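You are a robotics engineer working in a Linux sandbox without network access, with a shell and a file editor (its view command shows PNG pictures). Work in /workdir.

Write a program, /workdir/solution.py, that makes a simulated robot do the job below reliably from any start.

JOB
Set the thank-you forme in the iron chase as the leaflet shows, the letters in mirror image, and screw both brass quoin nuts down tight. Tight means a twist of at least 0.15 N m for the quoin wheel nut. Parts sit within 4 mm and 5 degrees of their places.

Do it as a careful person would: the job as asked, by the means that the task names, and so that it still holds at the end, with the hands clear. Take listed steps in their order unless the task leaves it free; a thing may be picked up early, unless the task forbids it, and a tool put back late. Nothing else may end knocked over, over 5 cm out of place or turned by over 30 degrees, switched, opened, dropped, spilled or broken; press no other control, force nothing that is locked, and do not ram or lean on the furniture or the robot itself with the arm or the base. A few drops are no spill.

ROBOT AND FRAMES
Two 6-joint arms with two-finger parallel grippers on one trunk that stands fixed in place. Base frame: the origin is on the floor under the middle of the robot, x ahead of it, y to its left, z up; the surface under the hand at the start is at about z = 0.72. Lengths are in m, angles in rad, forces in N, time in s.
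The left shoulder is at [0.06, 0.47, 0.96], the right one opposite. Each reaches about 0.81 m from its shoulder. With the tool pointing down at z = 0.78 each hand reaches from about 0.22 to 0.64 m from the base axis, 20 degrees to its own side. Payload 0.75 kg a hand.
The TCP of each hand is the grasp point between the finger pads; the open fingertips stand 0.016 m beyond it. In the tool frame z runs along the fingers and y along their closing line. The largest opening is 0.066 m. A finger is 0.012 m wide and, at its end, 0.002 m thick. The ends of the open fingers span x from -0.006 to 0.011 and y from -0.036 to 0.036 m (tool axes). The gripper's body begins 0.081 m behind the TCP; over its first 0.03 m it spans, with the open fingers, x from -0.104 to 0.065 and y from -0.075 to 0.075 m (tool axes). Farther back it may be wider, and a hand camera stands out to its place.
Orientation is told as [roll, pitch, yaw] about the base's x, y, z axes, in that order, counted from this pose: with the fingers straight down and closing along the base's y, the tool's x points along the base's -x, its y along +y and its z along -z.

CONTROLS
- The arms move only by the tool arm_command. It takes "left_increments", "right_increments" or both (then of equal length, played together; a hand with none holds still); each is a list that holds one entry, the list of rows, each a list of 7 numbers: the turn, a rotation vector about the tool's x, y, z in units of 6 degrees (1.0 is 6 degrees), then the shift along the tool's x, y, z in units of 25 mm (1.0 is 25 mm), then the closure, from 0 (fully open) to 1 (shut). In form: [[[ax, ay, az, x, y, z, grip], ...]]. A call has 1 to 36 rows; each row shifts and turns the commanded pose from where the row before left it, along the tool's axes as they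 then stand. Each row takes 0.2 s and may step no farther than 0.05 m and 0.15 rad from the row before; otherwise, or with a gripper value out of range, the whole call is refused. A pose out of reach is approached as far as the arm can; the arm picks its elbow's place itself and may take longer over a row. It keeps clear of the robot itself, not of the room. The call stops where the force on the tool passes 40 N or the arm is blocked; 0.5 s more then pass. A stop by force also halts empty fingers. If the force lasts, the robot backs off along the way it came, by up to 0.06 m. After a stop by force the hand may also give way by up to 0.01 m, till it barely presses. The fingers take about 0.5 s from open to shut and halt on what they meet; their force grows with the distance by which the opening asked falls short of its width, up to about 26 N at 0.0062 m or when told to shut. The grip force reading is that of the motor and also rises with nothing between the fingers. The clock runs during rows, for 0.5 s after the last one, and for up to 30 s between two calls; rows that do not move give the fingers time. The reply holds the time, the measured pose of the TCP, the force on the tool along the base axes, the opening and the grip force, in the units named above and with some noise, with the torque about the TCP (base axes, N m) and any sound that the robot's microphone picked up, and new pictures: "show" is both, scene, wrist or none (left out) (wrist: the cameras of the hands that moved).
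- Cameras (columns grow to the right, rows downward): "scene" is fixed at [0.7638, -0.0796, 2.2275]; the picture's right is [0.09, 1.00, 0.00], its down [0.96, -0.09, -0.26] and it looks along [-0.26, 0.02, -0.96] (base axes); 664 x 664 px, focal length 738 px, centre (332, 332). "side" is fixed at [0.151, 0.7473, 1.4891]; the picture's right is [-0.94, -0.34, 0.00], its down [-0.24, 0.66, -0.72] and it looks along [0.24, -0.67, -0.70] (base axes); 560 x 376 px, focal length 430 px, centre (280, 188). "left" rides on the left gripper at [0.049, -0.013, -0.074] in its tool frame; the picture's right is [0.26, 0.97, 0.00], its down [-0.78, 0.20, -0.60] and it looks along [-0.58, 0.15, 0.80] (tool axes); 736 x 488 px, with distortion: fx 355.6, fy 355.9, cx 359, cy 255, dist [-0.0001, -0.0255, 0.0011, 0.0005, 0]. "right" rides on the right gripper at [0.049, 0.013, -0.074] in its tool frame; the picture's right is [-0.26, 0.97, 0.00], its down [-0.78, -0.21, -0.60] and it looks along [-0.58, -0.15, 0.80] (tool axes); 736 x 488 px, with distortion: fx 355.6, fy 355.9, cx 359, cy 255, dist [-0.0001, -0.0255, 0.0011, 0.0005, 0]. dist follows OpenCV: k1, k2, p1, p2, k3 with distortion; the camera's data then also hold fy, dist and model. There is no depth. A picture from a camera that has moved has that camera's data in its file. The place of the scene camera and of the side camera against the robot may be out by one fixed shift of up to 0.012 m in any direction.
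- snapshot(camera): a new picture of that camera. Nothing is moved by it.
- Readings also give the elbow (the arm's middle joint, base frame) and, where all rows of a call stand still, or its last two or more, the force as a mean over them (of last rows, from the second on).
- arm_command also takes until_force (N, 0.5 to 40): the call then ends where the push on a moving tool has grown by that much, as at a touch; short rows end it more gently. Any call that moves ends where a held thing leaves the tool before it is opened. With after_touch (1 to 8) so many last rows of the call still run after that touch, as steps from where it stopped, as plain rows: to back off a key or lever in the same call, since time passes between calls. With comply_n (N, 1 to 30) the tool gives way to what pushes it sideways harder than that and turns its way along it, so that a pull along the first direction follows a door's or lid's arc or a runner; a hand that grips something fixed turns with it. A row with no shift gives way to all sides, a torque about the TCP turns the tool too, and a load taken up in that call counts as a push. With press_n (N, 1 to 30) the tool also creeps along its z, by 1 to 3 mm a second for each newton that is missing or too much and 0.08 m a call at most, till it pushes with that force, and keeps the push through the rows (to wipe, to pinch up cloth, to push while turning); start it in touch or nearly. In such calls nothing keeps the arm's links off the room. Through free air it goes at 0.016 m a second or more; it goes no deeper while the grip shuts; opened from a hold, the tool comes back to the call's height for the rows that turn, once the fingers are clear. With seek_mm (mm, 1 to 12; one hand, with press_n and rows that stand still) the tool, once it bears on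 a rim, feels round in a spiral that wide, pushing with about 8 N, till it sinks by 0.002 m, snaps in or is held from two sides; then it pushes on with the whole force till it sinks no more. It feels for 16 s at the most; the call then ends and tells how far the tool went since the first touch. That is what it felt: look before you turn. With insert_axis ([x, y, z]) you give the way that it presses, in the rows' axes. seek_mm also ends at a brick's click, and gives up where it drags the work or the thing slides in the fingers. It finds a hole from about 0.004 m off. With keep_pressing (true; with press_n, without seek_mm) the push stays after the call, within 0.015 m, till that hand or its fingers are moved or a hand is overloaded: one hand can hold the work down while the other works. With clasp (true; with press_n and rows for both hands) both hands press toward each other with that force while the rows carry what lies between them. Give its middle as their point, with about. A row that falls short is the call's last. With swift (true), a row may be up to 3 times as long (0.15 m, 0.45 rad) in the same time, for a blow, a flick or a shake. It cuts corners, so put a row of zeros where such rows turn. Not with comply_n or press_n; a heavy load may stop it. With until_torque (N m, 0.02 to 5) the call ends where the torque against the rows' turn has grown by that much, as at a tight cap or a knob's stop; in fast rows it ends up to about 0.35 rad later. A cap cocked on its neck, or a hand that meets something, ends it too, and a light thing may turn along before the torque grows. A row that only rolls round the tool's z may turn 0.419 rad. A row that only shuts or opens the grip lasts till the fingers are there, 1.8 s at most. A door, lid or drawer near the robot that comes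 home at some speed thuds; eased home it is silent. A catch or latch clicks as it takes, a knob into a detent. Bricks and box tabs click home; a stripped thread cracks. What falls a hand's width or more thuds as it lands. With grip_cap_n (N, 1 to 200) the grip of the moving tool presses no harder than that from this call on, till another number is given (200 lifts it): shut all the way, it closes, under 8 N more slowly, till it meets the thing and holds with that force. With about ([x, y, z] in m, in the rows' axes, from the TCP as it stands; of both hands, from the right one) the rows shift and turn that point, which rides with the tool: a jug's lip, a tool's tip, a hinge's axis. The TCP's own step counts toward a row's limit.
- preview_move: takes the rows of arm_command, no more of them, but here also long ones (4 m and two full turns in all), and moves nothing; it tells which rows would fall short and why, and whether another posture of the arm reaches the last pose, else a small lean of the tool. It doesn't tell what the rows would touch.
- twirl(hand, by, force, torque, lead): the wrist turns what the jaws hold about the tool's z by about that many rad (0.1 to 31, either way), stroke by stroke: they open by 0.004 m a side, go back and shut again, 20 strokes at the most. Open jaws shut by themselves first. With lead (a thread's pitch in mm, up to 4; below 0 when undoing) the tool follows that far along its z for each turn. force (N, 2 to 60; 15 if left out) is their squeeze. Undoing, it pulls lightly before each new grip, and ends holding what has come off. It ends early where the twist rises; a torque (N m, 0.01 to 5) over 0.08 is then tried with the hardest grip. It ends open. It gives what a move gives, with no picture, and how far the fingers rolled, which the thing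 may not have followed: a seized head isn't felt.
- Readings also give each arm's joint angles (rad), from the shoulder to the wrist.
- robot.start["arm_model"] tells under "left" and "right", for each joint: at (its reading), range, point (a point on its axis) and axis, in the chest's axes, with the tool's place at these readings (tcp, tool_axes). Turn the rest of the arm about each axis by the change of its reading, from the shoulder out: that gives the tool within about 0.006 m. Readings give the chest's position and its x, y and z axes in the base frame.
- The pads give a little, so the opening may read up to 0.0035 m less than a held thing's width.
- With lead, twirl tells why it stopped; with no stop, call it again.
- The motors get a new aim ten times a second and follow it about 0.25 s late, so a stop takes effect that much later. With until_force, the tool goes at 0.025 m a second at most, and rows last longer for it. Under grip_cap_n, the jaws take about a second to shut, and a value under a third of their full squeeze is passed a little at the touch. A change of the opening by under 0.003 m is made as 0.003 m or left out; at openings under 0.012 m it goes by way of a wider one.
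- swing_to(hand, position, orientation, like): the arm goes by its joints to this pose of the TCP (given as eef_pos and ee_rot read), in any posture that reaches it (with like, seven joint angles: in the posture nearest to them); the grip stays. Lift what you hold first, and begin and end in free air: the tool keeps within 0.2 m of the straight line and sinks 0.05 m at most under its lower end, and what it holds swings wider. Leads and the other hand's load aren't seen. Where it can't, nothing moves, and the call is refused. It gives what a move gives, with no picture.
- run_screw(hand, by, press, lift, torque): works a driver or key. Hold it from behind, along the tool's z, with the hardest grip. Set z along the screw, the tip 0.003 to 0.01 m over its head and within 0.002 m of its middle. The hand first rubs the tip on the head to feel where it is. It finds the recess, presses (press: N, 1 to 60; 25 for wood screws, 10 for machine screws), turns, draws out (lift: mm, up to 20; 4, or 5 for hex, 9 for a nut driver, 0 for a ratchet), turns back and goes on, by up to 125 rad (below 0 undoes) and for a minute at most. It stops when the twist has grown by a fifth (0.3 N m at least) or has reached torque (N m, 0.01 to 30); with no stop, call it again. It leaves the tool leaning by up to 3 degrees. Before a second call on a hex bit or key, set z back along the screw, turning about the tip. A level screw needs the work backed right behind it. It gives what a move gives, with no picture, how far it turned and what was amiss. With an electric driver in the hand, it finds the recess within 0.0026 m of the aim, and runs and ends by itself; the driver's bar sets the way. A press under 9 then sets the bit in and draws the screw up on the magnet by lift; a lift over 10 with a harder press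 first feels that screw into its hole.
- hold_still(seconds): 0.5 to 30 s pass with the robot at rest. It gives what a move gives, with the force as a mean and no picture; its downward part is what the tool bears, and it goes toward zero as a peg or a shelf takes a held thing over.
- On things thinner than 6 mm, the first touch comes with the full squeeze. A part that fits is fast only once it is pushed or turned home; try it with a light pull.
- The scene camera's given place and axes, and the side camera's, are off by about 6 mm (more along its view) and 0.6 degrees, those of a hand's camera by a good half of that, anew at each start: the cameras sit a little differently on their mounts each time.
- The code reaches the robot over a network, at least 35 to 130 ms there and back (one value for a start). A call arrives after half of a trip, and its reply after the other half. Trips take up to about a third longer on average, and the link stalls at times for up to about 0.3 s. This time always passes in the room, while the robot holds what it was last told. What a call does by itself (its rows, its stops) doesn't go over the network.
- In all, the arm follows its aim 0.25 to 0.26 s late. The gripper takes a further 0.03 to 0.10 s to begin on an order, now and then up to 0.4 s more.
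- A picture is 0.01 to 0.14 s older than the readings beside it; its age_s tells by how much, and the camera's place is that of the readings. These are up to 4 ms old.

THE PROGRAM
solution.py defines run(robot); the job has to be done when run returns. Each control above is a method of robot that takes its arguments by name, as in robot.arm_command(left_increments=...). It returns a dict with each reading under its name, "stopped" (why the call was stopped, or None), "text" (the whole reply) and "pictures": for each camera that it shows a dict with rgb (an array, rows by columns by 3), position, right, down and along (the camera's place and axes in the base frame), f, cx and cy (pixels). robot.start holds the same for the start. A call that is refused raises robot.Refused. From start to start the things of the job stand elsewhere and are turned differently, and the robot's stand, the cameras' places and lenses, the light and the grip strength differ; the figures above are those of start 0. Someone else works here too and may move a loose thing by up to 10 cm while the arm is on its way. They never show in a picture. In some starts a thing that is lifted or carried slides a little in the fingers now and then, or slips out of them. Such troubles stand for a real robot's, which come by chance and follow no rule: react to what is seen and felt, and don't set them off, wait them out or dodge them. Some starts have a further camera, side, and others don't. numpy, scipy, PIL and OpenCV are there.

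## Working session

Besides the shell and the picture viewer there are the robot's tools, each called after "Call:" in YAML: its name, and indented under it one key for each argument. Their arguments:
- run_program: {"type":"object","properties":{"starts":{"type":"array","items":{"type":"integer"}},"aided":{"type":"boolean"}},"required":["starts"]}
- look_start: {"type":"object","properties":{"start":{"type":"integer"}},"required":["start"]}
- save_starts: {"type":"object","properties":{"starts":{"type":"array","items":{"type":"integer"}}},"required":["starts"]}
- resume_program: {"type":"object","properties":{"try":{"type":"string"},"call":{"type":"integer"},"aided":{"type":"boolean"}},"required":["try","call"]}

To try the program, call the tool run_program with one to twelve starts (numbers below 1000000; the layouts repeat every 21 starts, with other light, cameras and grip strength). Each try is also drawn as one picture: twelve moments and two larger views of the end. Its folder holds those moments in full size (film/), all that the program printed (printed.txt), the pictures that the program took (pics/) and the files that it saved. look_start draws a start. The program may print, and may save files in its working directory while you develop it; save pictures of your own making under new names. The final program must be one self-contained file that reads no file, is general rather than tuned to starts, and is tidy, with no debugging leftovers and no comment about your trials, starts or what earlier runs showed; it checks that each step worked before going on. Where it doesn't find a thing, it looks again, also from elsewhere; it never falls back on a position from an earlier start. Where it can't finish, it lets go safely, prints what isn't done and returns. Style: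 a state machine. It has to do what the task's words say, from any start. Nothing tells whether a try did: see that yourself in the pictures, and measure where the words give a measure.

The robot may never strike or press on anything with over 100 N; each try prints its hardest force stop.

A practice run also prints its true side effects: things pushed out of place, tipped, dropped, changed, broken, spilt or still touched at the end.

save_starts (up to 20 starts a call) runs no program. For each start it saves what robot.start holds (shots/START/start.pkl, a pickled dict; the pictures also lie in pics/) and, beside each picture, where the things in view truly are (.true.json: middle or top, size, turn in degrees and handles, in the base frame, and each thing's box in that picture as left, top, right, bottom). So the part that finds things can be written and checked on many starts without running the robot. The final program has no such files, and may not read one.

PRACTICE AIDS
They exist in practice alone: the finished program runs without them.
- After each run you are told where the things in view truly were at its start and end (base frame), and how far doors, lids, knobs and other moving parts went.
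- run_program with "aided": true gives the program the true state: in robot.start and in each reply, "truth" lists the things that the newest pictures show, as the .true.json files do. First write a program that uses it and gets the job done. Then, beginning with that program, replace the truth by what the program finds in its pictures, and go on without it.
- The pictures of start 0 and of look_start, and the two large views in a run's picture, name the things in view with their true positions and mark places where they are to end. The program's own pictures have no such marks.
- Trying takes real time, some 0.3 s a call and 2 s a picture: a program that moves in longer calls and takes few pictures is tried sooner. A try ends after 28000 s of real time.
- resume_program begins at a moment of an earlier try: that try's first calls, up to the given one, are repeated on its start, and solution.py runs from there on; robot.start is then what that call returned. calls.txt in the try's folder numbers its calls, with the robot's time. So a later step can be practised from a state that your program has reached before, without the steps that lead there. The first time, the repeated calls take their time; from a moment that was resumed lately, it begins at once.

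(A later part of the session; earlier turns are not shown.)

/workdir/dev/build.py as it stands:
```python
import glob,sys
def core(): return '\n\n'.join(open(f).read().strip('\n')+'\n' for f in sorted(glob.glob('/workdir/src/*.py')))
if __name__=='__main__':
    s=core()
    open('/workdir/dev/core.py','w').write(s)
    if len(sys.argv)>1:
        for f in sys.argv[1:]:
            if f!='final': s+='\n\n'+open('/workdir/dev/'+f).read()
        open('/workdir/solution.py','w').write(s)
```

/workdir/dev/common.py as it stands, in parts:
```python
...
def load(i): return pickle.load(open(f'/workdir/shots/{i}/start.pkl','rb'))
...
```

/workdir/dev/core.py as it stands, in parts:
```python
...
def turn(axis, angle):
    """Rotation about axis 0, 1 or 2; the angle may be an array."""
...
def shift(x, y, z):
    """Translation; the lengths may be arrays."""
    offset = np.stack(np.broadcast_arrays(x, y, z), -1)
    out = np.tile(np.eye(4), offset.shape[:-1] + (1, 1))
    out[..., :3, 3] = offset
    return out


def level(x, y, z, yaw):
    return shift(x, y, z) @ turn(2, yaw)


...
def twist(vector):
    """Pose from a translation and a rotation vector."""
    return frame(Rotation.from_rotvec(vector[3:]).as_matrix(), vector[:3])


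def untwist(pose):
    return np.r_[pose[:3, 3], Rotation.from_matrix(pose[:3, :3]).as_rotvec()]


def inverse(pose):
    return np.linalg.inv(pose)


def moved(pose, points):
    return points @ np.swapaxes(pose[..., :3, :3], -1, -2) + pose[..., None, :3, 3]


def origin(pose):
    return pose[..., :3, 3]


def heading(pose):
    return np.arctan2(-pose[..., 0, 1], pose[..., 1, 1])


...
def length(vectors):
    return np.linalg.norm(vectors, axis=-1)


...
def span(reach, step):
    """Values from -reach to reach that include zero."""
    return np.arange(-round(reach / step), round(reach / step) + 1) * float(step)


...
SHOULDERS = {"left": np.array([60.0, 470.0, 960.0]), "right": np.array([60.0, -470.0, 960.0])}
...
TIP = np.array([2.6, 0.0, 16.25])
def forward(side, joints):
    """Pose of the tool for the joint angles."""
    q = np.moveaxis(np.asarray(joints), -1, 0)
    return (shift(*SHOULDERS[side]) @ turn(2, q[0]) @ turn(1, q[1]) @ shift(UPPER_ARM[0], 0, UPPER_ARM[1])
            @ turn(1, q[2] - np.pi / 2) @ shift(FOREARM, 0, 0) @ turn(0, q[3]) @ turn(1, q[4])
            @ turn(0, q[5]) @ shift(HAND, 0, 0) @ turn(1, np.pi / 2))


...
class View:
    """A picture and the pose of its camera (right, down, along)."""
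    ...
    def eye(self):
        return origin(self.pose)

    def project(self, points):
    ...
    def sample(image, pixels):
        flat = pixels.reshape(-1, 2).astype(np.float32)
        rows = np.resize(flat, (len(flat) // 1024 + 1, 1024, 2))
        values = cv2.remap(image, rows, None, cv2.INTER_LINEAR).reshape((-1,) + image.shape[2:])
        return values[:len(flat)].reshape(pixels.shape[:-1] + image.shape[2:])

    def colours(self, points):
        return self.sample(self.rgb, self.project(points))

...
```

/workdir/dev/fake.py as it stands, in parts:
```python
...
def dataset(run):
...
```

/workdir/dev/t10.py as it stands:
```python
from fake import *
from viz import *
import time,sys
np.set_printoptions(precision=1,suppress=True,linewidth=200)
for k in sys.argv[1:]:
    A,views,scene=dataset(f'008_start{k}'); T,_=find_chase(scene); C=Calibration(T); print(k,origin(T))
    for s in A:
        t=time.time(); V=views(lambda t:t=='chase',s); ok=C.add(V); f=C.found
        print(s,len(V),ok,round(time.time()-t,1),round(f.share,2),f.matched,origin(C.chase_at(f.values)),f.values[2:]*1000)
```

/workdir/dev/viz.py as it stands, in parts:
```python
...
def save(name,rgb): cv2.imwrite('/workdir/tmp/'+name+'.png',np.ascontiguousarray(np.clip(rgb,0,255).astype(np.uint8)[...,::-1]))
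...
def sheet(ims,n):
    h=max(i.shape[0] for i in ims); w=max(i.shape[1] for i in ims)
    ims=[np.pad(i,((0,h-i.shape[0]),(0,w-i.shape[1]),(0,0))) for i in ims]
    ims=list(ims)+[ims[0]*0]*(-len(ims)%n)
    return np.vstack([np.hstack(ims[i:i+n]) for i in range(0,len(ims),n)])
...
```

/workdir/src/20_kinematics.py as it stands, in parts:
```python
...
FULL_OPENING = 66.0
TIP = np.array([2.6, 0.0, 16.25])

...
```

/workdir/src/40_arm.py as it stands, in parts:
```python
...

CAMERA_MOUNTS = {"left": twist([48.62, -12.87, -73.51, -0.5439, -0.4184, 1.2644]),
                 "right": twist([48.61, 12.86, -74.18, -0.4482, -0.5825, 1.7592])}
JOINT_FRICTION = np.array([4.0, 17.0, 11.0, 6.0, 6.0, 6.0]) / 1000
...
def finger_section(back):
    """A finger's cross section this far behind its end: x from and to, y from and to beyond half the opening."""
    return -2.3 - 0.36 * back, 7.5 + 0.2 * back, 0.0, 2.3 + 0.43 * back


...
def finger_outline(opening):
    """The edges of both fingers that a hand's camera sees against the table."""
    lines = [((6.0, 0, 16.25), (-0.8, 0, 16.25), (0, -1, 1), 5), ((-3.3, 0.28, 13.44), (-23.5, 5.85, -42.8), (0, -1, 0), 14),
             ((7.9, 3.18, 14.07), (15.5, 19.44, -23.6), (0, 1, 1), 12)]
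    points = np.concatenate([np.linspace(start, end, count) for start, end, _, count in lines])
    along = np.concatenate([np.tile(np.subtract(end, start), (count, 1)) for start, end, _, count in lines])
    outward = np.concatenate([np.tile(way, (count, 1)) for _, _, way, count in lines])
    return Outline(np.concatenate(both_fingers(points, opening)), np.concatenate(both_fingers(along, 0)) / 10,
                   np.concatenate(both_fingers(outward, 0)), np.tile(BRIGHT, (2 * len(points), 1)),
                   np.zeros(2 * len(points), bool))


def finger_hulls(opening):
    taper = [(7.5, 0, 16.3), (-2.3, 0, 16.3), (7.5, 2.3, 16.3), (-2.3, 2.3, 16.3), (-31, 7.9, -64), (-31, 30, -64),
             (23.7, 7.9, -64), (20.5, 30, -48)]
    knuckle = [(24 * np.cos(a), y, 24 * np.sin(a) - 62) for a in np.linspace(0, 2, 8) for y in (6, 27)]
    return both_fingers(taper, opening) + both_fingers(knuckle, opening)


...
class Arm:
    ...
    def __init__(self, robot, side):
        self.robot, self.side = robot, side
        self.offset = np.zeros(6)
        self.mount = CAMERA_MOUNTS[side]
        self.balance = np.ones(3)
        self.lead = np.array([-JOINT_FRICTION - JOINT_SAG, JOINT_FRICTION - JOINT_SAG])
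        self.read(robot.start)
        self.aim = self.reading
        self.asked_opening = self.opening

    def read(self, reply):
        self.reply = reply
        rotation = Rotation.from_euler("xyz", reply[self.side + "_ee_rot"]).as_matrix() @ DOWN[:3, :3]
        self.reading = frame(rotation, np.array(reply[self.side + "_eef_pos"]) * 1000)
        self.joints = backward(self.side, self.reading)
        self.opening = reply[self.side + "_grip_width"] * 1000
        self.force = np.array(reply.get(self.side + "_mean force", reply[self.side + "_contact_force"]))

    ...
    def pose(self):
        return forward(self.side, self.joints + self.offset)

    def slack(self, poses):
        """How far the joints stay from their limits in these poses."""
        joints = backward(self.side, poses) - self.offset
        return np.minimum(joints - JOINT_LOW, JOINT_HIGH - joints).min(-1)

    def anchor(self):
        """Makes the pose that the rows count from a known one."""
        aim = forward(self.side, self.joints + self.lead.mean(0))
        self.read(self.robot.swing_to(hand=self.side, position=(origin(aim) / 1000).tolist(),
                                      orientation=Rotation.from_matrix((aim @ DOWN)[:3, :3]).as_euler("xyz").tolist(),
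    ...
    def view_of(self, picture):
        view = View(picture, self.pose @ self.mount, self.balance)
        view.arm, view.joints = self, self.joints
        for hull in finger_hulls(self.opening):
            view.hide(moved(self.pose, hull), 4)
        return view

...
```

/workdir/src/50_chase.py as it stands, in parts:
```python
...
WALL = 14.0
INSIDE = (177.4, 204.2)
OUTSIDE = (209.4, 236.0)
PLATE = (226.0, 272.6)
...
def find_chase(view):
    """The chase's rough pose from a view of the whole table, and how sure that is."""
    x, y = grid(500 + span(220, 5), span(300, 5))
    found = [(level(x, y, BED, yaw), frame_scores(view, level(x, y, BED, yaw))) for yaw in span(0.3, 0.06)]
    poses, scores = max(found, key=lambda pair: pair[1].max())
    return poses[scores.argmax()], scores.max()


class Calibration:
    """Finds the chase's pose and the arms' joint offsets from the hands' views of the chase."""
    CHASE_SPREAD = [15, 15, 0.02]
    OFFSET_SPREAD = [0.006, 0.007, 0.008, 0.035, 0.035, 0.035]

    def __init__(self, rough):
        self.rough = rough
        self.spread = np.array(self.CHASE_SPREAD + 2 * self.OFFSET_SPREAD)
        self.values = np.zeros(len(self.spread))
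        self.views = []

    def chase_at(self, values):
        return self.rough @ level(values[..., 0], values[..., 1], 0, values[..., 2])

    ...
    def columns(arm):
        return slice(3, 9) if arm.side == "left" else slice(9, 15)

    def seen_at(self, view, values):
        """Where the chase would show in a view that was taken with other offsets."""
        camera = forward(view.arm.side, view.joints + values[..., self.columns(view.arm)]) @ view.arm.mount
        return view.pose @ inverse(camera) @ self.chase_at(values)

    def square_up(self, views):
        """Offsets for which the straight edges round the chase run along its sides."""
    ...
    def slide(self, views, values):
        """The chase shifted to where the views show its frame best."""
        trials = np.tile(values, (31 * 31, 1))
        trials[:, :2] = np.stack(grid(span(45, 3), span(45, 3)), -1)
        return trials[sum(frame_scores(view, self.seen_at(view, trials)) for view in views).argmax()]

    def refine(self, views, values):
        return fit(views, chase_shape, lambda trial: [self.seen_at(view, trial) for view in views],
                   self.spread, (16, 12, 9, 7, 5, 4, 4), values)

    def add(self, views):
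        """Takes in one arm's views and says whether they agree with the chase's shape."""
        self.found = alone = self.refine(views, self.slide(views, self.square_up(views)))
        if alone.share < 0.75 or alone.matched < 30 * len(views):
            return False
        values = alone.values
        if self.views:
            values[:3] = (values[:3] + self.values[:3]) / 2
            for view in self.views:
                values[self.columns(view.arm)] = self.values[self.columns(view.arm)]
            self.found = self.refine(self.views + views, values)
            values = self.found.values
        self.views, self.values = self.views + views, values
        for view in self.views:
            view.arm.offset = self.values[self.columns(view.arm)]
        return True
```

```bash
cd /workdir/dev; cat > t13.py <<'EOF'
from fake import *
import time,sys
np.set_printoptions(precision=1,suppress=True,linewidth=220)
D=pickle.load(open('../tmp/match.pkl','rb'))
def torque(q):
    def U(q):
        e=shift(0,0,0)@turn(2,q[0])@turn(1,q[1])@shift(59.55,0,300); w=e@turn(1,q[2]-np.pi/2)@shift(300,0,0)
        return e[2,3]/300+w[2,3]/300+.3*forward('left',q)[2,2]
    return np.array([(U(q+d)-U(q))/1e-5 for d in np.eye(6)*1e-5])
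def prep(L):
    out=[]
    for l in L:
        if l['share']<.9: continue
        v=View.__new__(View); v.__dict__.update(l['cam']); l['v']=v; l['tau']=torque(l['q'])
        a=l['prev']['aims']; d=a[-1]-a[max(-len(a),-5)]; l['s']=np.tanh(d/.004); out.append(l)
    return out
def solve(k,sides,terms):
    Ls={s:prep(D[k,s][0]) for s in sides}; ch=D[k,sides[-1]][1]
    sp={'off':[.05]*6,'rot':[.02]*3,'pos':[3]*3,'tau':[.02]*4,'dir':[.005]*6,'scale':[.02]*6,'base':[3,3,3,.01,.01],'f':[.01]}
    glob={'chase':[30,30,.1]}
    if 'dims' in terms: glob['dims']=[.01,.01,2]
    names=[(None,n) for n in glob]+[(s,t) for s in sides for t in terms if t in sp]
    S=np.concatenate([glob[n] if s is None else sp[n] for s,n in names]); idx={}; i=0
    for s,n in names: m=len(glob[n] if s is None else sp[n]); idx[s,n]=slice(i,i+m); i+=m
    def res(x):
        x=x*S; g=lambda s,n,m:x[idx[s,n]] if (s,n) in idx else np.zeros(m)
        c=g(None,'chase',3); dm=g(None,'dims',3); C=ch@level(c[0],c[1],dm[2],c[2]); R=[]
        for s in sides:
            b=g(s,'base',5); B=shift(*SHOULDERS[s])@twist(np.r_[b,0])@shift(*-SHOULDERS[s])
            for l in Ls[s]:
                q=l['q']+g(s,'off',6)+np.r_[0,g(s,'tau',4),0]*l['tau']+g(s,'dir',6)*l['s']+g(s,'scale',6)*(l['q']-[0,.5,1.5,0,1.3,0])
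                cam=B@forward(s,q)@l['mount']@twist(np.r_[g(s,'pos',3),g(s,'rot',3)])
                u=l['v'].project(moved(inverse(cam)@C,l['pts']*[1+dm[0],1+dm[1],1])); u=(u-l['v'].centre)*(1+g(s,'f',1))+l['v'].centre
                R.append(((u-l['px'])*l['nm']).sum(1))
        return np.concatenate(R)
    x=np.zeros(len(S))
    for s in sides: x[idx[s,'off']]=D[k,s][2]/.05
    r=least_squares(lambda x:np.r_[res(x)/2,x],x,method='lm'); e=res(r.x); x=r.x*S
    print(k,sides,terms,'rms',round(e.std(),2),'chase',origin(ch@level(*x[:2],0,x[2]))[:2],round(1000*(heading(ch)+x[2]),1))
    for key,sl in idx.items():
        if key[1]!='chase': print('     ',key,x[sl]*np.where(S[sl]<.5,1000,1),end='')
    print()
if __name__=='__main__':
  for k in (0,10,19):
    for sides in (['left'],['right']):
        for terms in (['off'],['off','tau'],['off','rot','pos'],['off','dir'],['off','scale']): solve(k,sides,terms)
EOF
time python t13.py
```

```text
0 ['left'] ['off'] rms 1.52 chase [479.7 -77.3] 10.0
      ('left', 'off') [  0.8   4.7  -5.2 -15.1  -7.4 -48.6]
0 ['left'] ['off', 'tau'] rms 1.34 chase [482.1 -80.3] 10.0
      ('left', 'off') [  0.5  45.2 -36.2 -14.8  -5.4 -48.5]      ('left', 'tau') [ 10.2 -14.   39.2  47.3]
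0 ['left'] ['off', 'rot', 'pos'] rms 0.46 chase [480.7 -76.9] -4.2
      ('left', 'off') [  2.2  -0.4   1.  -15.1 -11.9 -27.7]      ('left', 'rot') [ 5.8  4.3 -1.7]      ('left', 'pos') [-0.2 -0.4  0.5]
0 ['left'] ['off', 'dir'] rms 1.5 chase [479.4 -77.1] 11.5
      ('left', 'off') [  0.7   3.1  -2.1 -15.2  -8.2 -50.9]      ('left', 'dir') [-0.1 -0.  -0.2 -0.1  0.6 -0.7]
0 ['left'] ['off', 'scale'] rms 1.41 chase [481.1 -79. ] 9.6
      ('left', 'off') [  0.7  13.1 -11.9 -14.7  -6.2 -48.3]      ('left', 'scale') [ 0.1 -3.2  5.3  7.7  5.6 -1. ]
0 ['right'] ['off'] rms 0.6 chase [488.  -78.8] -5.1
      ('right', 'off') [  0.3   1.6   1.8 -18.7 -36.6  30.8]
0 ['right'] ['off', 'tau'] rms 0.52 chase [488.3 -78.4] -5.9
      ('right', 'off') [  0.4  11.4  -2.3 -18.7 -34.7  31.6]      ('right', 'tau') [ 2.7  0.1 -1.8 -1.8]
0 ['right'] ['off', 'rot', 'pos'] rms 0.57 chase [487.8 -78.7] -5.8
      ('right', 'off') [  0.3   1.9   1.8 -18.3 -36.6  25.2]      ('right', 'rot') [-1.7 -1.3  5.2]      ('right', 'pos') [-0.5 -0.3 -0.3]
0 ['right'] ['off', 'dir'] rms 0.59 chase [488.1 -78.8] -4.2
      ('right', 'off') [  0.2   1.6   1.9 -18.7 -36.8  29.6]      ('right', 'dir') [-0.1 -0.2 -0.1 -0.   0.1 -0.5]
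0 ['right'] ['off', 'scale'] rms 0.49 chase [489.4 -78. ] -8.3
      ('right', 'off') [  1.8   6.7  -4.8 -18.3 -36.8  32.8]      ('right', 'scale') [-3.4 -5.4 -1.9 -1.3 -2.5 -0.6]
10 ['left'] ['off'] rms 1.1 chase [ 542.1 -112.9] 11.6
      ('left', 'off') [-1.6 10.  -4.  72.3 -9.6 44.2]
10 ['left'] ['off', 'tau'] rms 1.04 chase [ 542.3 -113.1] 11.2
      ('left', 'off') [ -1.5  18.3 -13.5  72.3 -12.8  44.6]      ('left', 'tau') [  3.  -10.8  18.5  -1.2]
10 ['left'] ['off', 'rot', 'pos'] rms 0.97 chase [ 542.  -112.4] 7.3
      ('left', 'off') [ -0.9   7.6   0.5  71.2 -11.6  44.6]      ('left', 'rot') [-2.8 -2.2  6.2]      ('left', 'pos') [ 0.3 -1.  -0.4]
10 ['left'] ['off', 'dir'] rms 0.89 chase [ 542.4 -113.3] 11.5
      ('left', 'off') [-1.5 12.2 -8.2 72.  -7.4 43.8]      ('left', 'dir') [ 0.1 -0.   1.1  0.2  1.4 -0.6]
10 ['left'] ['off', 'scale'] rms 0.99 chase [ 542.9 -114. ] 11.5
      ('left', 'off') [ -1.2  15.1  -5.9  72.4 -11.6  44.2]      ('left', 'scale') [ 0.6 -2.4  3.8  5.5 -1.3 -0.2]
10 ['right'] ['off'] rms 1.04 chase [ 531.9 -130.4] -6.3
      ('right', 'off') [ -0.    0.4   1.7 -24.2  -2.2  -7.4]
10 ['right'] ['off', 'tau'] rms 0.97 chase [ 532.6 -129.8] -6.4
      ('right', 'off') [ -0.1  10.5 -10.1 -24.   -3.1  -7.7]      ('right', 'tau') [  3.3 -10.2   9.6   9.6]
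10 ['right'] ['off', 'rot', 'pos'] rms 0.96 chase [ 532.  -130.1] -8.2
      ('right', 'off') [  0.2  -0.8   3.  -24.2  -3.4  -4.2]      ('right', 'rot') [-2.8  0.4 -0.8]      ('right', 'pos') [ 0.1 -1.2 -0.2]
10 ['right'] ['off', 'dir'] rms 1.01 chase [ 531.7 -130.4] -7.0
      ('right', 'off') [ -0.1  -0.1   2.5 -23.9  -2.1  -6.4]      ('right', 'dir') [ 0.2  0.3 -0.   0.3  0.1  0.2]
10 ['right'] ['off', 'scale'] rms 0.95 chase [ 534.2 -129.2] -6.8
      ('right', 'off') [  0.7   7.1  -6.9 -24.1  -2.3  -8.2]      ('right', 'scale') [-2.3 -4.6  0.5  2.9 -1.4 -0.7]
19 ['left'] ['off'] rms 0.97 chase [526.  -25.6] -0.8
      ('left', 'off') [   0.5    1.1    1.6   -5.4    9.9 -102.2]
19 ['left'] ['off', 'tau'] rms 0.88 chase [527.2 -26.8] -0.3
      ('left', 'off') [   0.4   31.   -30.7   -5.1   10.6 -102.8]      ('left', 'tau') [  8.7 -24.5  19.1  27. ]
19 ['left'] ['off', 'rot', 'pos'] rms 0.75 chase [527.6 -27. ] -2.8
      ('left', 'off') [  0.7  -4.3   5.6  -5.3   5.8 -85.7]      ('left', 'rot') [  0.4   7.2 -11.3]      ('left', 'pos') [-0.2 -1.7  2. ]
19 ['left'] ['off', 'dir'] rms 0.85 chase [526.6 -25.9] -1.4
      ('left', 'off') [  0.3   2.8  -1.5  -5.    9.5 -99.9]      ('left', 'dir') [-0.8 -0.  -0.3 -1.1 -0.9  2.3]
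19 ['left'] ['off', 'scale'] rms 0.88 chase [527.7 -26. ] 3.0
      ('left', 'off') [  -2.2    7.4   -3.7   -5.4    6.4 -104.2]      ('left', 'scale') [-5.2 -8.  -3.6  1.7 -1.3  0.5]
19 ['right'] ['off'] rms 1.09 chase [518.9 -20.4] 12.9
      ('right', 'off') [-1.8 -1.4  0.5 32.8 37.8 50.4]
19 ['right'] ['off', 'tau'] rms 1.02 chase [519.9 -19.5] 12.7
      ('right', 'off') [-1.7 16.9 -3.6 32.7 40.6 50.6]      ('right', 'tau') [4.4 5.6 6.2 3.2]
19 ['right'] ['off', 'rot', 'pos'] rms 1.01 chase [519.2 -19.4] 6.5
      ('right', 'off') [-1.2 -3.4  1.5 33.3 36.6 47.1]      ('right', 'rot') [-1.6 -1.8  9.4]      ('right', 'pos') [-0.5 -0.8  1. ]
19 ['right'] ['off', 'dir'] rms 0.94 chase [519.  -20.4] 14.6
      ('right', 'off') [-2.2 -1.2 -0.  33.2 38.  49. ]      ('right', 'dir') [-0.4  0.5  0.2 -0.3  0.8  1.8]
19 ['right'] ['off', 'scale'] rms 1.01 chase [520.4 -19.8] 11.3
      ('right', 'off') [-0.4  5.1 -7.9 33.1 40.3 50.8]      ('right', 'scale') [-3.3 -1.8  2.2 -0.7  3.1  0.5]
real	0m8.113s
user	0m8.232s
sys	0m0.048s
```

```bash
cd /workdir/dev; sed -i "s|r=least_squares(lambda x:np.r_\[res(x)/2,x\],x,method='lm'); e=res(r.x); x=r.x\*S|r=least_squares(lambda x:np.r_[res(x)/2,x],x,method='lm'); e=res(r.x); ns=np.cumsum([len(l['pts']) for s in sides for l in Ls[s]])[:-1]; per=np.array([np.sqrt((p**2).mean()) for p in np.split(e,ns)]); w=np.concatenate([np.full(len(p),1/(1+(np.sqrt((p**2).mean())/np.median(per)/2)**4)) for p in np.split(e,ns)]); r=least_squares(lambda x:np.r_[res(x)*w/2,x],r.x,method='lm'); e=res(r.x); per=np.array([np.sqrt((p**2).mean()) for p in np.split(e,ns)]); print(per); x=r.x*S|" t13.py; cat > t14.py <<'EOF'
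from t13 import *
for k in (0,10,19):
    for terms in (['off','rot','pos'],['off','rot','pos','tau','dir','dims','f'],['off','rot','pos','base','dims']): solve(k,['left','right'],terms)
EOF
time python t14.py; grep -m3 -i "chase" ../runs/007_start10/printed.txt | cut -c1-300
```

```text
[0.5 0.3 0.7 0.2 0.2 0.4 0.4 0.4 0.4 0.3 0.3 0.4 0.2 0.2 0.5 0.8 0.4 0.3 1.1 0.6 0.5 0.6 0.3 0.4 0.4 0.5 0.5 0.7 0.9 0.9 0.7 0.6 0.6 0.6 0.3 0.6 0.3 0.7 0.4 0.5]
0 ['left', 'right'] ['off', 'rot', 'pos'] rms 0.52 chase [484.3 -74.5] 2.4
      ('left', 'off') [  8.4  -0.8   1.1 -15.2 -12.1 -28. ]      ('left', 'rot') [ 6.   4.3 -1.7]      ('left', 'pos') [-0.2 -0.5  0.9]      ('right', 'off') [  9.7   1.7   1.7 -18.2 -36.9  26.3]      ('right', 'rot') [-1.3 -1.4  5.2]      ('right', 'pos') [-0.4 -0.3 -0.1]
[0.4 0.2 0.6 0.2 0.3 0.2 0.3 0.4 0.2 0.2 0.2 0.3 0.2 0.2 0.9 0.6 0.3 0.3 0.3 0.3 0.3 0.5 0.4 0.4 0.3 0.4 0.4 0.7 0.5 0.4 0.4 0.3 0.3 0.2 0.4 0.2 0.2 0.7 0.5 0.5]
0 ['left', 'right'] ['off', 'rot', 'pos', 'tau', 'dir', 'dims', 'f'] rms 0.39 chase [485.  -73.9] 0.7
      (None, 'dims') [ 4.8  3.9 -0.8]      ('left', 'off') [  9.6  -3.    5.  -14.6 -14.3 -25.5]      ('left', 'rot') [ 5.4  4.6 -0.9]      ('left', 'pos') [-0.3 -0.9  1. ]      ('left', 'tau') [-0.  -0.5 -8.5  4.2]      ('left', 'dir') [ 0.1 -0.5 -0.9  0.3 -0.2  0.2]      ('left', 'f') [-2.4]      ('right', 'off') [  9.5  11.9  -2.  -18.2 -36.5  28.4]      ('right', 'rot') [-1.6 -2.   4.5]      ('right', 'pos') [-0.1 -0.7  0.2]      ('right', 'tau') [ 3.   0.3 -9.8 -5.4]      ('right', 'dir') [-0.1 -0.1 -0.1  0.1 -0.4 -0.5]      ('right', 'f') [-2.1]
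[0.6 0.3 0.8 0.2 0.2 0.3 0.3 0.4 0.3 0.3 0.2 0.3 0.2 0.2 0.6 0.8 0.4 0.4 0.9 0.6 0.4 0.5 0.4 0.4 0.2 0.3 0.6 0.9 0.7 0.4 0.3 0.7 0.3 0.4 0.3 0.2 0.2 0.4 0.2 0.6]
0 ['left', 'right'] ['off', 'rot', 'pos', 'base', 'dims'] rms 0.46 chase [485.  -74.9] 3.1
      (None, 'dims') [4.8 4.4 0.3]      ('left', 'off') [  9.4   3.2   0.2 -15.2 -12.3 -27.9]      ('left', 'rot') [ 5.7  4.5 -1.3]      ('left', 'pos') [-0.3 -0.1 -0.4]      ('left', 'base') [ 0.1 -0.6 -0.1 -2.6 -2.3]      ('right', 'off') [  6.   -7.8   4.5 -18.2 -36.7  23.8]      ('right', 'rot') [-2.8 -2.5  2.7]      ('right', 'pos') [ 0.  -0.8 -0.5]      ('right', 'base') [-0.1  0.5 -0.6 -0.6  6.6]
[0.6 0.8 0.5 0.5 0.4 0.5 1.3 0.9 0.5 0.4 0.4 0.5 3.3 0.6 1.3 0.6 0.8 0.7 0.9 0.5 0.5 0.7 1.2 0.3 0.3 0.3 0.7 0.7 0.7 0.5 0.5 0.8 0.7 0.3 0.4 1.  0.7 0.4 0.4 0.3 4.3]
10 ['left', 'right'] ['off', 'rot', 'pos'] rms 1.03 chase [ 528.3 -124.3] -11.9
      ('left', 'off') [-25.5   9.6  -2.8  72.8 -11.2  39.5]      ('left', 'rot') [-3.2 -3.   4.3]      ('left', 'pos') [ 0.3 -1.2 -0.4]      ('right', 'off') [ 11.8   0.3   1.7 -24.1  -2.9   6.5]      ('right', 'rot') [-3.9  2.   4.5]      ('right', 'pos') [-0.6 -1.4 -0.2]
[0.4 0.4 0.6 0.4 0.5 0.3 0.4 0.3 0.6 0.4 0.6 1.2 2.1 0.2 0.8 0.4 0.3 0.6 0.5 0.7 0.5 0.5 0.8 0.3 0.3 0.3 0.6 0.5 0.7 0.6 0.3 0.5 0.7 0.4 0.5 1.6 0.6 0.4 0.3 0.3 3.8]
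10 ['left', 'right'] ['off', 'rot', 'pos', 'tau', 'dir', 'dims', 'f'] rms 0.84 chase [ 528.6 -124.3] -12.5
      (None, 'dims') [-0.4  0.5 -1.3]      ('left', 'off') [-24.7   9.9 -18.4  71.9 -10.8  40.4]      ('left', 'rot') [-3.2 -2.6  4.9]      ('left', 'pos') [ 0.3 -1.3 -0.4]      ('left', 'tau') [ -0.8 -12.1   1.   -0. ]      ('left', 'dir') [-0.  -0.   1.   0.2  1.1 -0.5]      ('left', 'f') [1.2]      ('right', 'off') [ 11.7  11.7  -9.2 -24.5  -3.4   6.6]      ('right', 'rot') [-3.8  2.2  4.8]      ('right', 'pos') [-0.7 -1.4  1. ]      ('right', 'tau') [ 2.9 -8.7  2.7  2.2]      ('right', 'dir') [-0.   0.6  0.4 -0.2 -0.2 -1. ]      ('right', 'f') [-5.9]
[0.6 0.7 0.4 0.4 0.4 0.5 1.1 0.9 0.5 0.3 0.7 0.3 3.  0.6 1.3 0.5 1.  0.4 0.9 0.4 0.5 0.7 1.2 0.3 0.2 0.3 0.7 0.5 0.5 0.4 0.3 0.5 0.5 0.3 0.6 1.2 0.4 0.4 0.4 0.4 4. ]
10 ['left', 'right'] ['off', 'rot', 'pos', 'base', 'dims'] rms 0.96 chase [ 529.4 -124.8] -4.4
      (None, 'dims') [-0.4 -0.8  0.1]      ('left', 'off') [-25.5  15.1  -1.3  72.4 -12.1  31.7]      ('left', 'rot') [-2.8 -3.5  2.1]      ('left', 'pos') [ 0.5 -0.9 -0.6]      ('left', 'base') [-0.  -1.8 -0.2 -0.5 -9.2]      ('right', 'off') [  8.7  -6.8   3.6 -24.3  -2.5  -0.9]      ('right', 'rot') [-3.   1.1  1.5]      ('right', 'pos') [-0.3 -1.4  0.4]      ('right', 'base') [ 0.1  1.7 -0.1 -4.3  2.8]
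[0.6 0.5 0.4 0.3 0.3 0.5 0.4 0.7 1.3 0.6 0.2 0.7 1.2 2.  0.6 0.5 1.  0.7 0.5 0.7 0.3 0.7 0.8 1.2 1.9 0.5 1.9 0.9 2.3 0.6 0.4 1.6]
19 ['left', 'right'] ['off', 'rot', 'pos'] rms 0.94 chase [526.9 -27.5] -8.6
      ('left', 'off') [ -0.6  -2.7   3.7  -5.3   6.8 -83.1]      ('left', 'rot') [ 0.8  7.7 -9.5]      ('left', 'pos') [-0.5 -1.4  1.6]      ('right', 'off') [-18.7  -3.5   1.7  33.4  36.7  45. ]      ('right', 'rot') [-2.4 -1.8  9.4]      ('right', 'pos') [-0.6 -1.   1.1]
[0.3 0.3 0.1 0.3 0.5 0.2 0.4 0.7 1.1 0.4 0.4 1.1 0.7 1.2 0.2 0.4 0.6 0.5 0.5 0.5 0.8 0.5 0.4 0.5 1.1 0.3 2.4 0.6 1.2 0.9 0.5 0.8]
19 ['left', 'right'] ['off', 'rot', 'pos', 'tau', 'dir', 'dims', 'f'] rms 0.73 chase [526.9 -27.2] -7.4
      (None, 'dims') [2.3 1.5 1.3]      ('left', 'off') [ -0.5  10.2 -14.6  -4.9   7.2 -81.6]      ('left', 'rot') [  0.8   7.1 -10.3]      ('left', 'pos') [-0.3 -1.   1.7]      ('left', 'tau') [  5.1 -18.3   0.9   2.4]      ('left', 'dir') [-0.6 -0.1 -0.7 -1.1 -0.8  2. ]      ('left', 'f') [-3.5]      ('right', 'off') [-18.6  18.1 -24.8  33.7  38.5  44.3]      ('right', 'rot') [-2.8 -1.8  8.8]      ('right', 'pos') [-0.5 -0.5  1.1]      ('right', 'tau') [  7.4 -23.8   4.7  18.9]      ('right', 'dir') [-0.1  0.4 -0.2 -0.1  0.6  0.8]      ('right', 'f') [-5.5]
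[0.4 0.4 0.4 0.4 0.3 0.4 0.3 0.3 1.7 0.5 0.4 0.9 0.9 1.6 0.4 0.6 0.8 0.7 0.5 0.6 0.2 0.3 0.5 1.7 2.  0.3 2.2 0.5 1.8 0.7 0.5 1.4]
19 ['left', 'right'] ['off', 'rot', 'pos', 'base', 'dims'] rms 0.91 chase [527.4 -27.3] -5.6
      (None, 'dims') [3.5 4.  0.8]      ('left', 'off') [  1.2 -14.8   6.7  -5.4   8.2 -83.6]      ('left', 'rot') [ 0.9  7.5 -9.9]      ('left', 'pos') [-0.5 -1.4  1.4]      ('left', 'base') [-0.2 -0.5 -1.2  4.2  5.3]      ('right', 'off') [-21.8 -12.9   3.6  33.1  37.9  39.7]      ('right', 'rot') [-2.3 -2.2  7.7]      ('right', 'pos') [-0.5 -1.   0.9]      ('right', 'base') [ 0.1  0.5 -0.6  0.3  7.7]
real	0m30.645s
user	0m30.688s
sys	0m0.124s
```

```bash
cd /workdir/dev; cat > t14.py <<'EOF'
from t13 import *
# systematic tool-frame shift of camera and chase dims, shared between starts
keys=list(D); Ls={k:prep(D[k][0]) for k in keys}
S=np.r_[[2,2,2,2,2,2,.01,.01,2,.01,.01],[30,30,.1]*3,[.02,.01,.01,.05,.05,.05,.008,.008]*6]
def res(x):
    x=x*S; R=[]
    for i,(k,s) in enumerate(keys):
        c=x[11+3*(i//2):][:3]; C=D[k,'right'][1]@level(c[0],c[1],x[8],c[2]); e=x[20+8*i:][:8]
        for l in Ls[k,s]:
            q=l['q']+e[:6]+np.r_[0,x[9:11],0,0,0]*(l['tau']-[0,-2,-.8,0,0,0])
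            cam=forward(s,q)@shift(*x[3*(i%2):][:3])@shift(*TIP)@turn(0,e[6])@turn(1,e[7])@shift(*-TIP)@l['mount']
            R.append(((l['v'].project(moved(inverse(cam)@C,l['pts']*[1+x[6],1+x[7],1]))-l['px'])*l['nm']).sum(1))
    return R
x=np.zeros(len(S)); w=[1]*999
for it in range(3):
    x=least_squares(lambda x:np.r_[np.concatenate([r*a for r,a in zip(res(x),w)])/3,x],x,method='lm').x
    per=np.array([np.sqrt((r**2).mean()) for r in res(x)]); w=1/(1+(per/.9)**4)**.5
np.set_printoptions(precision=2)
v=x*S; print(np.median(per),per.mean(),v[:6],v[6:8]*1000,v[8],v[9:11]*1000); print(v[20:].reshape(6,8)*1000)
print([np.round(np.mean([l['tau'] for l in Ls[k]],0),1) for k in keys][:2])
EOF
time python t14.py
```

```text
0.5011402663121446 0.6727708204174191 [ 0.64 -0.07  0.84  0.59 -0.29  0.22] [1.63 1.34] 0.27436475126894544 [ 2.13 -1.03]
[[  9.34   2.28  -1.55 -15.02 -11.01 -30.86  -1.83   6.27]
 [  9.27   3.31  -0.51 -18.18 -36.37  31.35  -1.07  -3.34]
 [-24.69  12.12  -5.66  72.51 -11.39  45.58  -0.51  -1.46]
 [  9.51   2.69  -1.45 -24.12  -1.75   6.35  -3.62  -2.41]
 [ -0.96   2.53  -0.52  -5.15   9.17 -96.98  -0.1   -0.65]
 [-17.97   1.4   -2.43  33.59  38.87  54.07  -1.5   -4.63]]
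[array([ 0. , -2.9, -1.1, -0. , -0.1,  0. ]), array([ 0. , -2.7, -1. ,  0. , -0. ,  0. ])]
real	0m31.430s
user	0m31.773s
sys	0m0.248s
```

```bash
cd /workdir; python - <<'EOF'
import re
def sub(f,a,b,n=1):
    s=open(f).read(); assert a in s,(f,a); open(f,'w').write(s.replace(a,b))
sub('src/20_kinematics.py','TIP = np.array([2.6, 0.0, 16.25])','TIP = np.array([3.2, 0.0, 16.25])')
f='src/40_arm.py'
sub(f,'twist([48.62,','twist([49.22,'); sub(f,'twist([48.61,','twist([49.21,')
sub(f,'return -2.3 - 0.36 * back, 7.5 + 0.2 * back','return -1.7 - 0.36 * back, 8.1 + 0.2 * back')
sub(f,'''((6.0, 0, 16.25), (-0.8, 0, 16.25), (0, -1, 1), 5), ((-3.3, 0.28, 13.44), (-23.5, 5.85, -42.8), (0, -1, 0), 14),
             ((7.9, 3.18, 14.07), (15.5, 19.44, -23.6), (0, 1, 1), 12)]''','''((6.6, 0, 16.25), (-0.2, 0, 16.25), (0, -1, 1), 5), ((-2.7, 0.28, 13.44), (-22.9, 5.85, -42.8), (0, -1, 0), 14),
             ((8.5, 3.18, 14.07), (16.1, 19.44, -23.6), (0, 1, 1), 12)]''')
sub(f,'''taper = [(7.5, 0, 16.3), (-2.3, 0, 16.3), (7.5, 2.3, 16.3), (-2.3, 2.3, 16.3), (-31, 7.9, -64), (-31, 30, -64),
             (23.7, 7.9, -64), (20.5, 30, -48)]''','''taper = [(8.1, 0, 16.3), (-1.7, 0, 16.3), (8.1, 2.3, 16.3), (-1.7, 2.3, 16.3), (-30.4, 7.9, -64), (-30.4, 30, -64),
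             (24.3, 7.9, -64), (21.1, 30, -48)]''')
sub(f,'''        self.offset = np.zeros(6)
''','''        self.errors = np.zeros(8)
''')
sub(f,'''        return forward(self.side, self.joints + self.offset)
''','''        return forward(self.side, self.joints + self.offset)

    @property
    def offset(self):
        return self.errors[:6]

    def camera(self, joints, errors):
        """The camera's pose for errors in the six joints and in its own tilt about the fingertips."""
        tilt = shift(*TIP) @ turn(0, errors[..., 6]) @ turn(1, errors[..., 7]) @ shift(*-TIP)
        return forward(self.side, joints + errors[..., :6]) @ tilt @ self.mount
''')
sub(f,'view = View(picture, self.pose @ self.mount, self.balance)','view = View(picture, self.camera(self.joints, self.errors), self.balance)')
f='src/50_chase.py'
sub(f,'INSIDE = (177.4, 204.2)\nOUTSIDE = (209.4, 236.0)','INSIDE = (177.6, 204.2)\nOUTSIDE = (209.6, 236.2)')
sub(f,'OFFSET_SPREAD = [0.006, 0.007, 0.008, 0.035, 0.035, 0.035]','ERROR_SPREAD = [0.016, 0.007, 0.007, 0.05, 0.05, 0.05, 0.004, 0.004]')
sub(f,'2 * self.OFFSET_SPREAD','2 * self.ERROR_SPREAD')
sub(f,'slice(3, 9) if arm.side == "left" else slice(9, 15)','slice(3, 11) if arm.side == "left" else slice(11, 19)')
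sub(f,'camera = forward(view.arm.side, view.joints + values[..., self.columns(view.arm)]) @ view.arm.mount','camera = view.arm.camera(view.joints, values[..., self.columns(view.arm)])')
sub(f,'view.arm.offset = self','view.arm.errors = self')
EOF
cd dev; python build.py; time python t10.py 0 10 19
```

```text
0 [500.  -65.  724.8]
left 21 True 3.3 0.97 2577 [485.  -72.8 724.8] [  4.2  10.8   1.    0.2 -15.  -10.8 -31.6  -1.2   6.5   0.    0.    0.    0.    0.    0.    0.    0. ]
right 21 True 5.2 0.97 4866 [483.6 -73.9 724.8] [  4.3   8.2   1.    0.3 -15.1 -11.  -34.2  -0.8   6.4  11.4   1.1   2.8 -18.6 -37.5  31.9   0.2  -3.4]
10 [ 540.  -130.   724.8]
left 21 True 3.0 0.86 2357 [ 538.6 -116.1  724.8] [  0.6  -7.8  10.3  -4.   71.8 -10.7  50.   -1.5  -0.7   0.    0.    0.    0.    0.    0.    0.    0. ]
right 21 True 5.1 0.88 4669 [ 528.5 -124.5  724.8] [-12.2 -25.2  10.9  -5.1  71.9 -10.3  45.4  -0.5  -1.   11.3   1.3   0.8 -24.   -2.5   9.3  -2.6  -2.7]
19 [545.  -25.  724.8]
left 21 True 2.7 0.89 2177 [529.6 -22.3 724.8] [ -0.8   7.6   0.9   1.9  -5.5   9.2 -94.6  -0.3  -0.5   0.    0.    0.    0.    0.    0.    0.    0. ]
right 21 True 4.2 0.87 4281 [525.2 -26.6 724.8] [ -5.8  -1.4   1.    1.8  -5.6   9.1 -98.5   0.3  -0.7 -15.9  -0.   -0.9  33.2  38.3  54.1  -0.3  -4.6]
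real	0m33.572s
user	0m36.439s
sys	0m1.229s
```

```bash
cd /workdir; python - <<'EOF'
def sub(f,a,b,n=1):
    s=open(f).read(); assert a in s,(f,a); open(f,'w').write(s.replace(a,b))
f='src/50_chase.py'
s=open(f).read(); i=s.index('    def add(self')
s=s[:i]+'''    def merged(self, views, values):
        """Values that come nearest to these for the new views and to the present ones for the earlier views."""
        wanted = ([(view, inverse(self.seen_at(view, values))) for view in views]
                  + [(view, inverse(self.seen_at(view, self.values))) for view in self.views])

        def misses(scaled):
            return np.concatenate([untwist(back @ self.seen_at(view, scaled * self.spread)) * [2, 2, 2, 200, 200, 200]
                                   for view, back in wanted] + [scaled])

        return least_squares(misses, values / self.spread, max_nfev=15).x * self.spread

    def add(self, views):
        """Takes in one arm's views and says whether they agree with the chase's shape."""
        found = self.refine(views, self.slide(views, self.square_up(views)))
        if found.share < 0.72 or found.matched < 30 * len(views):
            return False
        self.found = self.refine(self.views + views, self.merged(views, found.values))
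        self.views, self.values = self.views + views, self.found.values
        for view in self.views:
            view.arm.errors = self.values[self.columns(view.arm)]
        return True
'''
s=s.replace('CHASE_SPREAD = [15, 15, 0.02]','CHASE_SPREAD = [25, 25, 0.02]')
open(f,'w').write(s)
EOF
cd dev; python build.py; cat >> fake.py <<'EOF'
import os
def calibrated(run):
    A,views,scene=dataset(run); f=f'/workdir/tmp/cal_{run}.pkl'
    if not os.path.exists(f):
        C=Calibration(find_chase(scene)[0])
        for s in A: ok=C.add(views(lambda t:t=='chase',s)); print(run,s,ok,round(C.found.share,2),np.round(C.values*1000)[2:])
        pickle.dump((C.chase_at(C.values),{s:A[s].errors for s in A}),open(f,'wb'))
    T,E=pickle.load(open(f,'rb'))
    for s in A: A[s].errors=E[s]
    return A,views,scene,T
RUNS=['007_start%d'%k for k in (0,3,8,10,12,19)]+['008_start%d'%k for k in (0,10,19)]
def ortho(v,T,rx,ry,res):
    x,y=np.meshgrid(-span(rx,res),-span(ry,res),indexing='ij')
    P=moved(T,np.stack([x,y,0*x],-1).reshape(-1,3)).reshape(x.shape+(3,))
    return v.colours(P)*v.sample(v.free,v.project(P))[...,None]
EOF
cat > t10.py <<'EOF'
from fake import *
np.set_printoptions(precision=1,suppress=True,linewidth=200)
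for r in RUNS: A,views,scene,T=calibrated(r); print(origin(T),heading(T)*1000)
A,views,scene,T=calibrated(RUNS[0]); V=views(lambda t:t not in('chase','survey')); print([v.tag for v in V]); print(V[0].truth[0])
EOF
time python t10.py
```

```text
007_start0 left True 0.99 [ -5.   8.   4.  -4. -16. -10. -25.  -3.   8.   0.   0.   0.   0.   0.   0.   0.   0.]
007_start0 right True 0.99 [ -5.   9.   4.  -4. -16. -10. -24.  -3.   8.   9.   2.   1. -17. -38.  38.  -1.  -2.]
[484.6 -73.9 724.8] -4.505861164305313
007_start3 left True 0.86 [ 12.  -6.   4.  -2.  -1.  29. -13.   2.  -0.   0.   0.   0.   0.   0.   0.   0.   0.]
007_start3 right False 0.86 [ 12.  -6.   4.  -2.  -1.  29. -13.   2.  -0.   0.   0.   0.   0.   0.   0.   0.   0.]
[471.9 121.5 724.8] 11.991977670583374
007_start8 left True 0.93 [  8.  -9.  12. -13.  50.  19.  -5.   2.  -2.   0.   0.   0.   0.   0.   0.   0.   0.]
007_start8 right True 0.95 [ 12.  -7.  12. -14.  49.  19.  -8.   3.  -2.  -7.   1.   1.  41. -19.  76.  -2.  -6.]
[480.2 -21.2 724.8] 12.10504046599728
007_start10 left True 0.95 [  8.  -8.   5.  10.  77. -20.  41.   1.  -0.   0.   0.   0.   0.   0.   0.   0.   0.]
007_start10 right True 0.96 [-10. -26.   5.  10.  77. -20.  41.   1.  -0.  13.   5.  -4. -25.  -2.  10.  -3.   0.]
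[ 529.1 -123.8  724.8] -9.888954494224393
007_start12 left True 0.95 [ -6.   0.   7. -10.  -9.  -5.  53.  -2.   2.   0.   0.   0.   0.   0.   0.   0.   0.]
007_start12 right True 0.93 [  1.  -3.   7. -12. -10.  -4.  42.  -1.   1.   0.  17. -23. -40.  42.  33.   1.   3.]
[480.   21.7 724.8] 1.103275605782616
007_start19 left True 0.9 [   1.    3.    2.    2.   -4.    8. -100.    2.    1.    0.    0.    0.    0.    0.    0.    0.    0.]
007_start19 right True 0.92 [ -6.   1.   2.   1.  -4.   9. -95.   1.   1. -18.  13. -23.  36.  47.  54.   1.  -5.]
[527.1 -25.5 724.8] -6.081515762921949
008_start0 left True 0.97 [ -0.   6.   1.   0. -15. -11. -32.  -1.   7.   0.   0.   0.   0.   0.   0.   0.   0.]
008_start0 right True 0.97 [  4.   8.   1.   0. -15. -11. -34.  -1.   6.  11.   1.   3. -19. -38.  32.   0.  -3.]
[483.6 -73.9 724.8] 4.326028541826041
008_start10 left True 0.86 [  3.  -6.  10.  -4.  72. -11.  50.  -2.  -1.   0.   0.   0.   0.   0.   0.   0.   0.]
008_start10 right True 0.88 [-12. -25.  11.  -5.  72. -10.  45.  -0.  -1.  11.   1.   1. -24.  -3.   9.  -3.  -3.]
[ 528.5 -124.5  724.8] -12.19863607682629
008_start19 left True 0.89 [ -3.   5.   1.   2.  -5.   9. -95.  -0.  -1.   0.   0.   0.   0.   0.   0.   0.   0.]
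008_start19 right True 0.87 [ -6.  -1.   1.   2.  -6.   9. -98.   0.  -1. -16.  -0.  -1.  33.  38.  54.  -0.  -5.]
[525.2 -26.6 724.8] -5.806582949264661
['wood letter h block', 'wood letter n block', 'wood letter o block', 'wood letter k block', 'wood heart ornament', 'wood heart ornament', 'wood letter a block', 'wood letter t block', 'wood letter y block', 'reglet strip', 'narrow furniture block', 'narrow furniture block', 'quoin bar', 'wide furniture block', 'wide furniture block', 'wood letter u block']
{'name': 'wood letter o block', 'centre': [0.328, 0.155, 0.732], 'size': [0.031, 0.042, 0.023], 'yaw': 169.0, 'tilt': 0, 'foot_top_z': [0.72, 0.743]}
real	1m21.013s
user	1m24.066s
sys	0m2.639s
```

```bash
cd /workdir/dev; cat > t15.py <<'EOF'
from fake import *
from viz import *
ims={}
for r in RUNS[:6]:
    A,views,scene,T=calibrated(r)
    for v in views(lambda t:t.startswith('wood')):
        c=[t for t in v.truth if t['name']==v.tag]
        if not c: continue
        t=min(c,key=lambda t:length(v.project(np.array(t['centre'])*1000)-[360,130]))
        P=level(*np.array(t['centre'][:2])*1000,743,np.radians(t['yaw']+90))
        ims.setdefault(v.tag,[]).append(ortho(v,P,27,22,.3))
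rows=[sheet(ims[k][:6]+[ims[k][0]*0]*(6-len(ims[k][:6])),1) for k in ims]
save('a',np.hstack(rows)*1.3); print(list(ims))
EOF
python t15.py
```

```text
['wood letter h block', 'wood letter n block', 'wood letter o block', 'wood letter k block', 'wood heart ornament', 'wood letter a block', 'wood letter t block', 'wood letter y block', 'wood letter u block']
```

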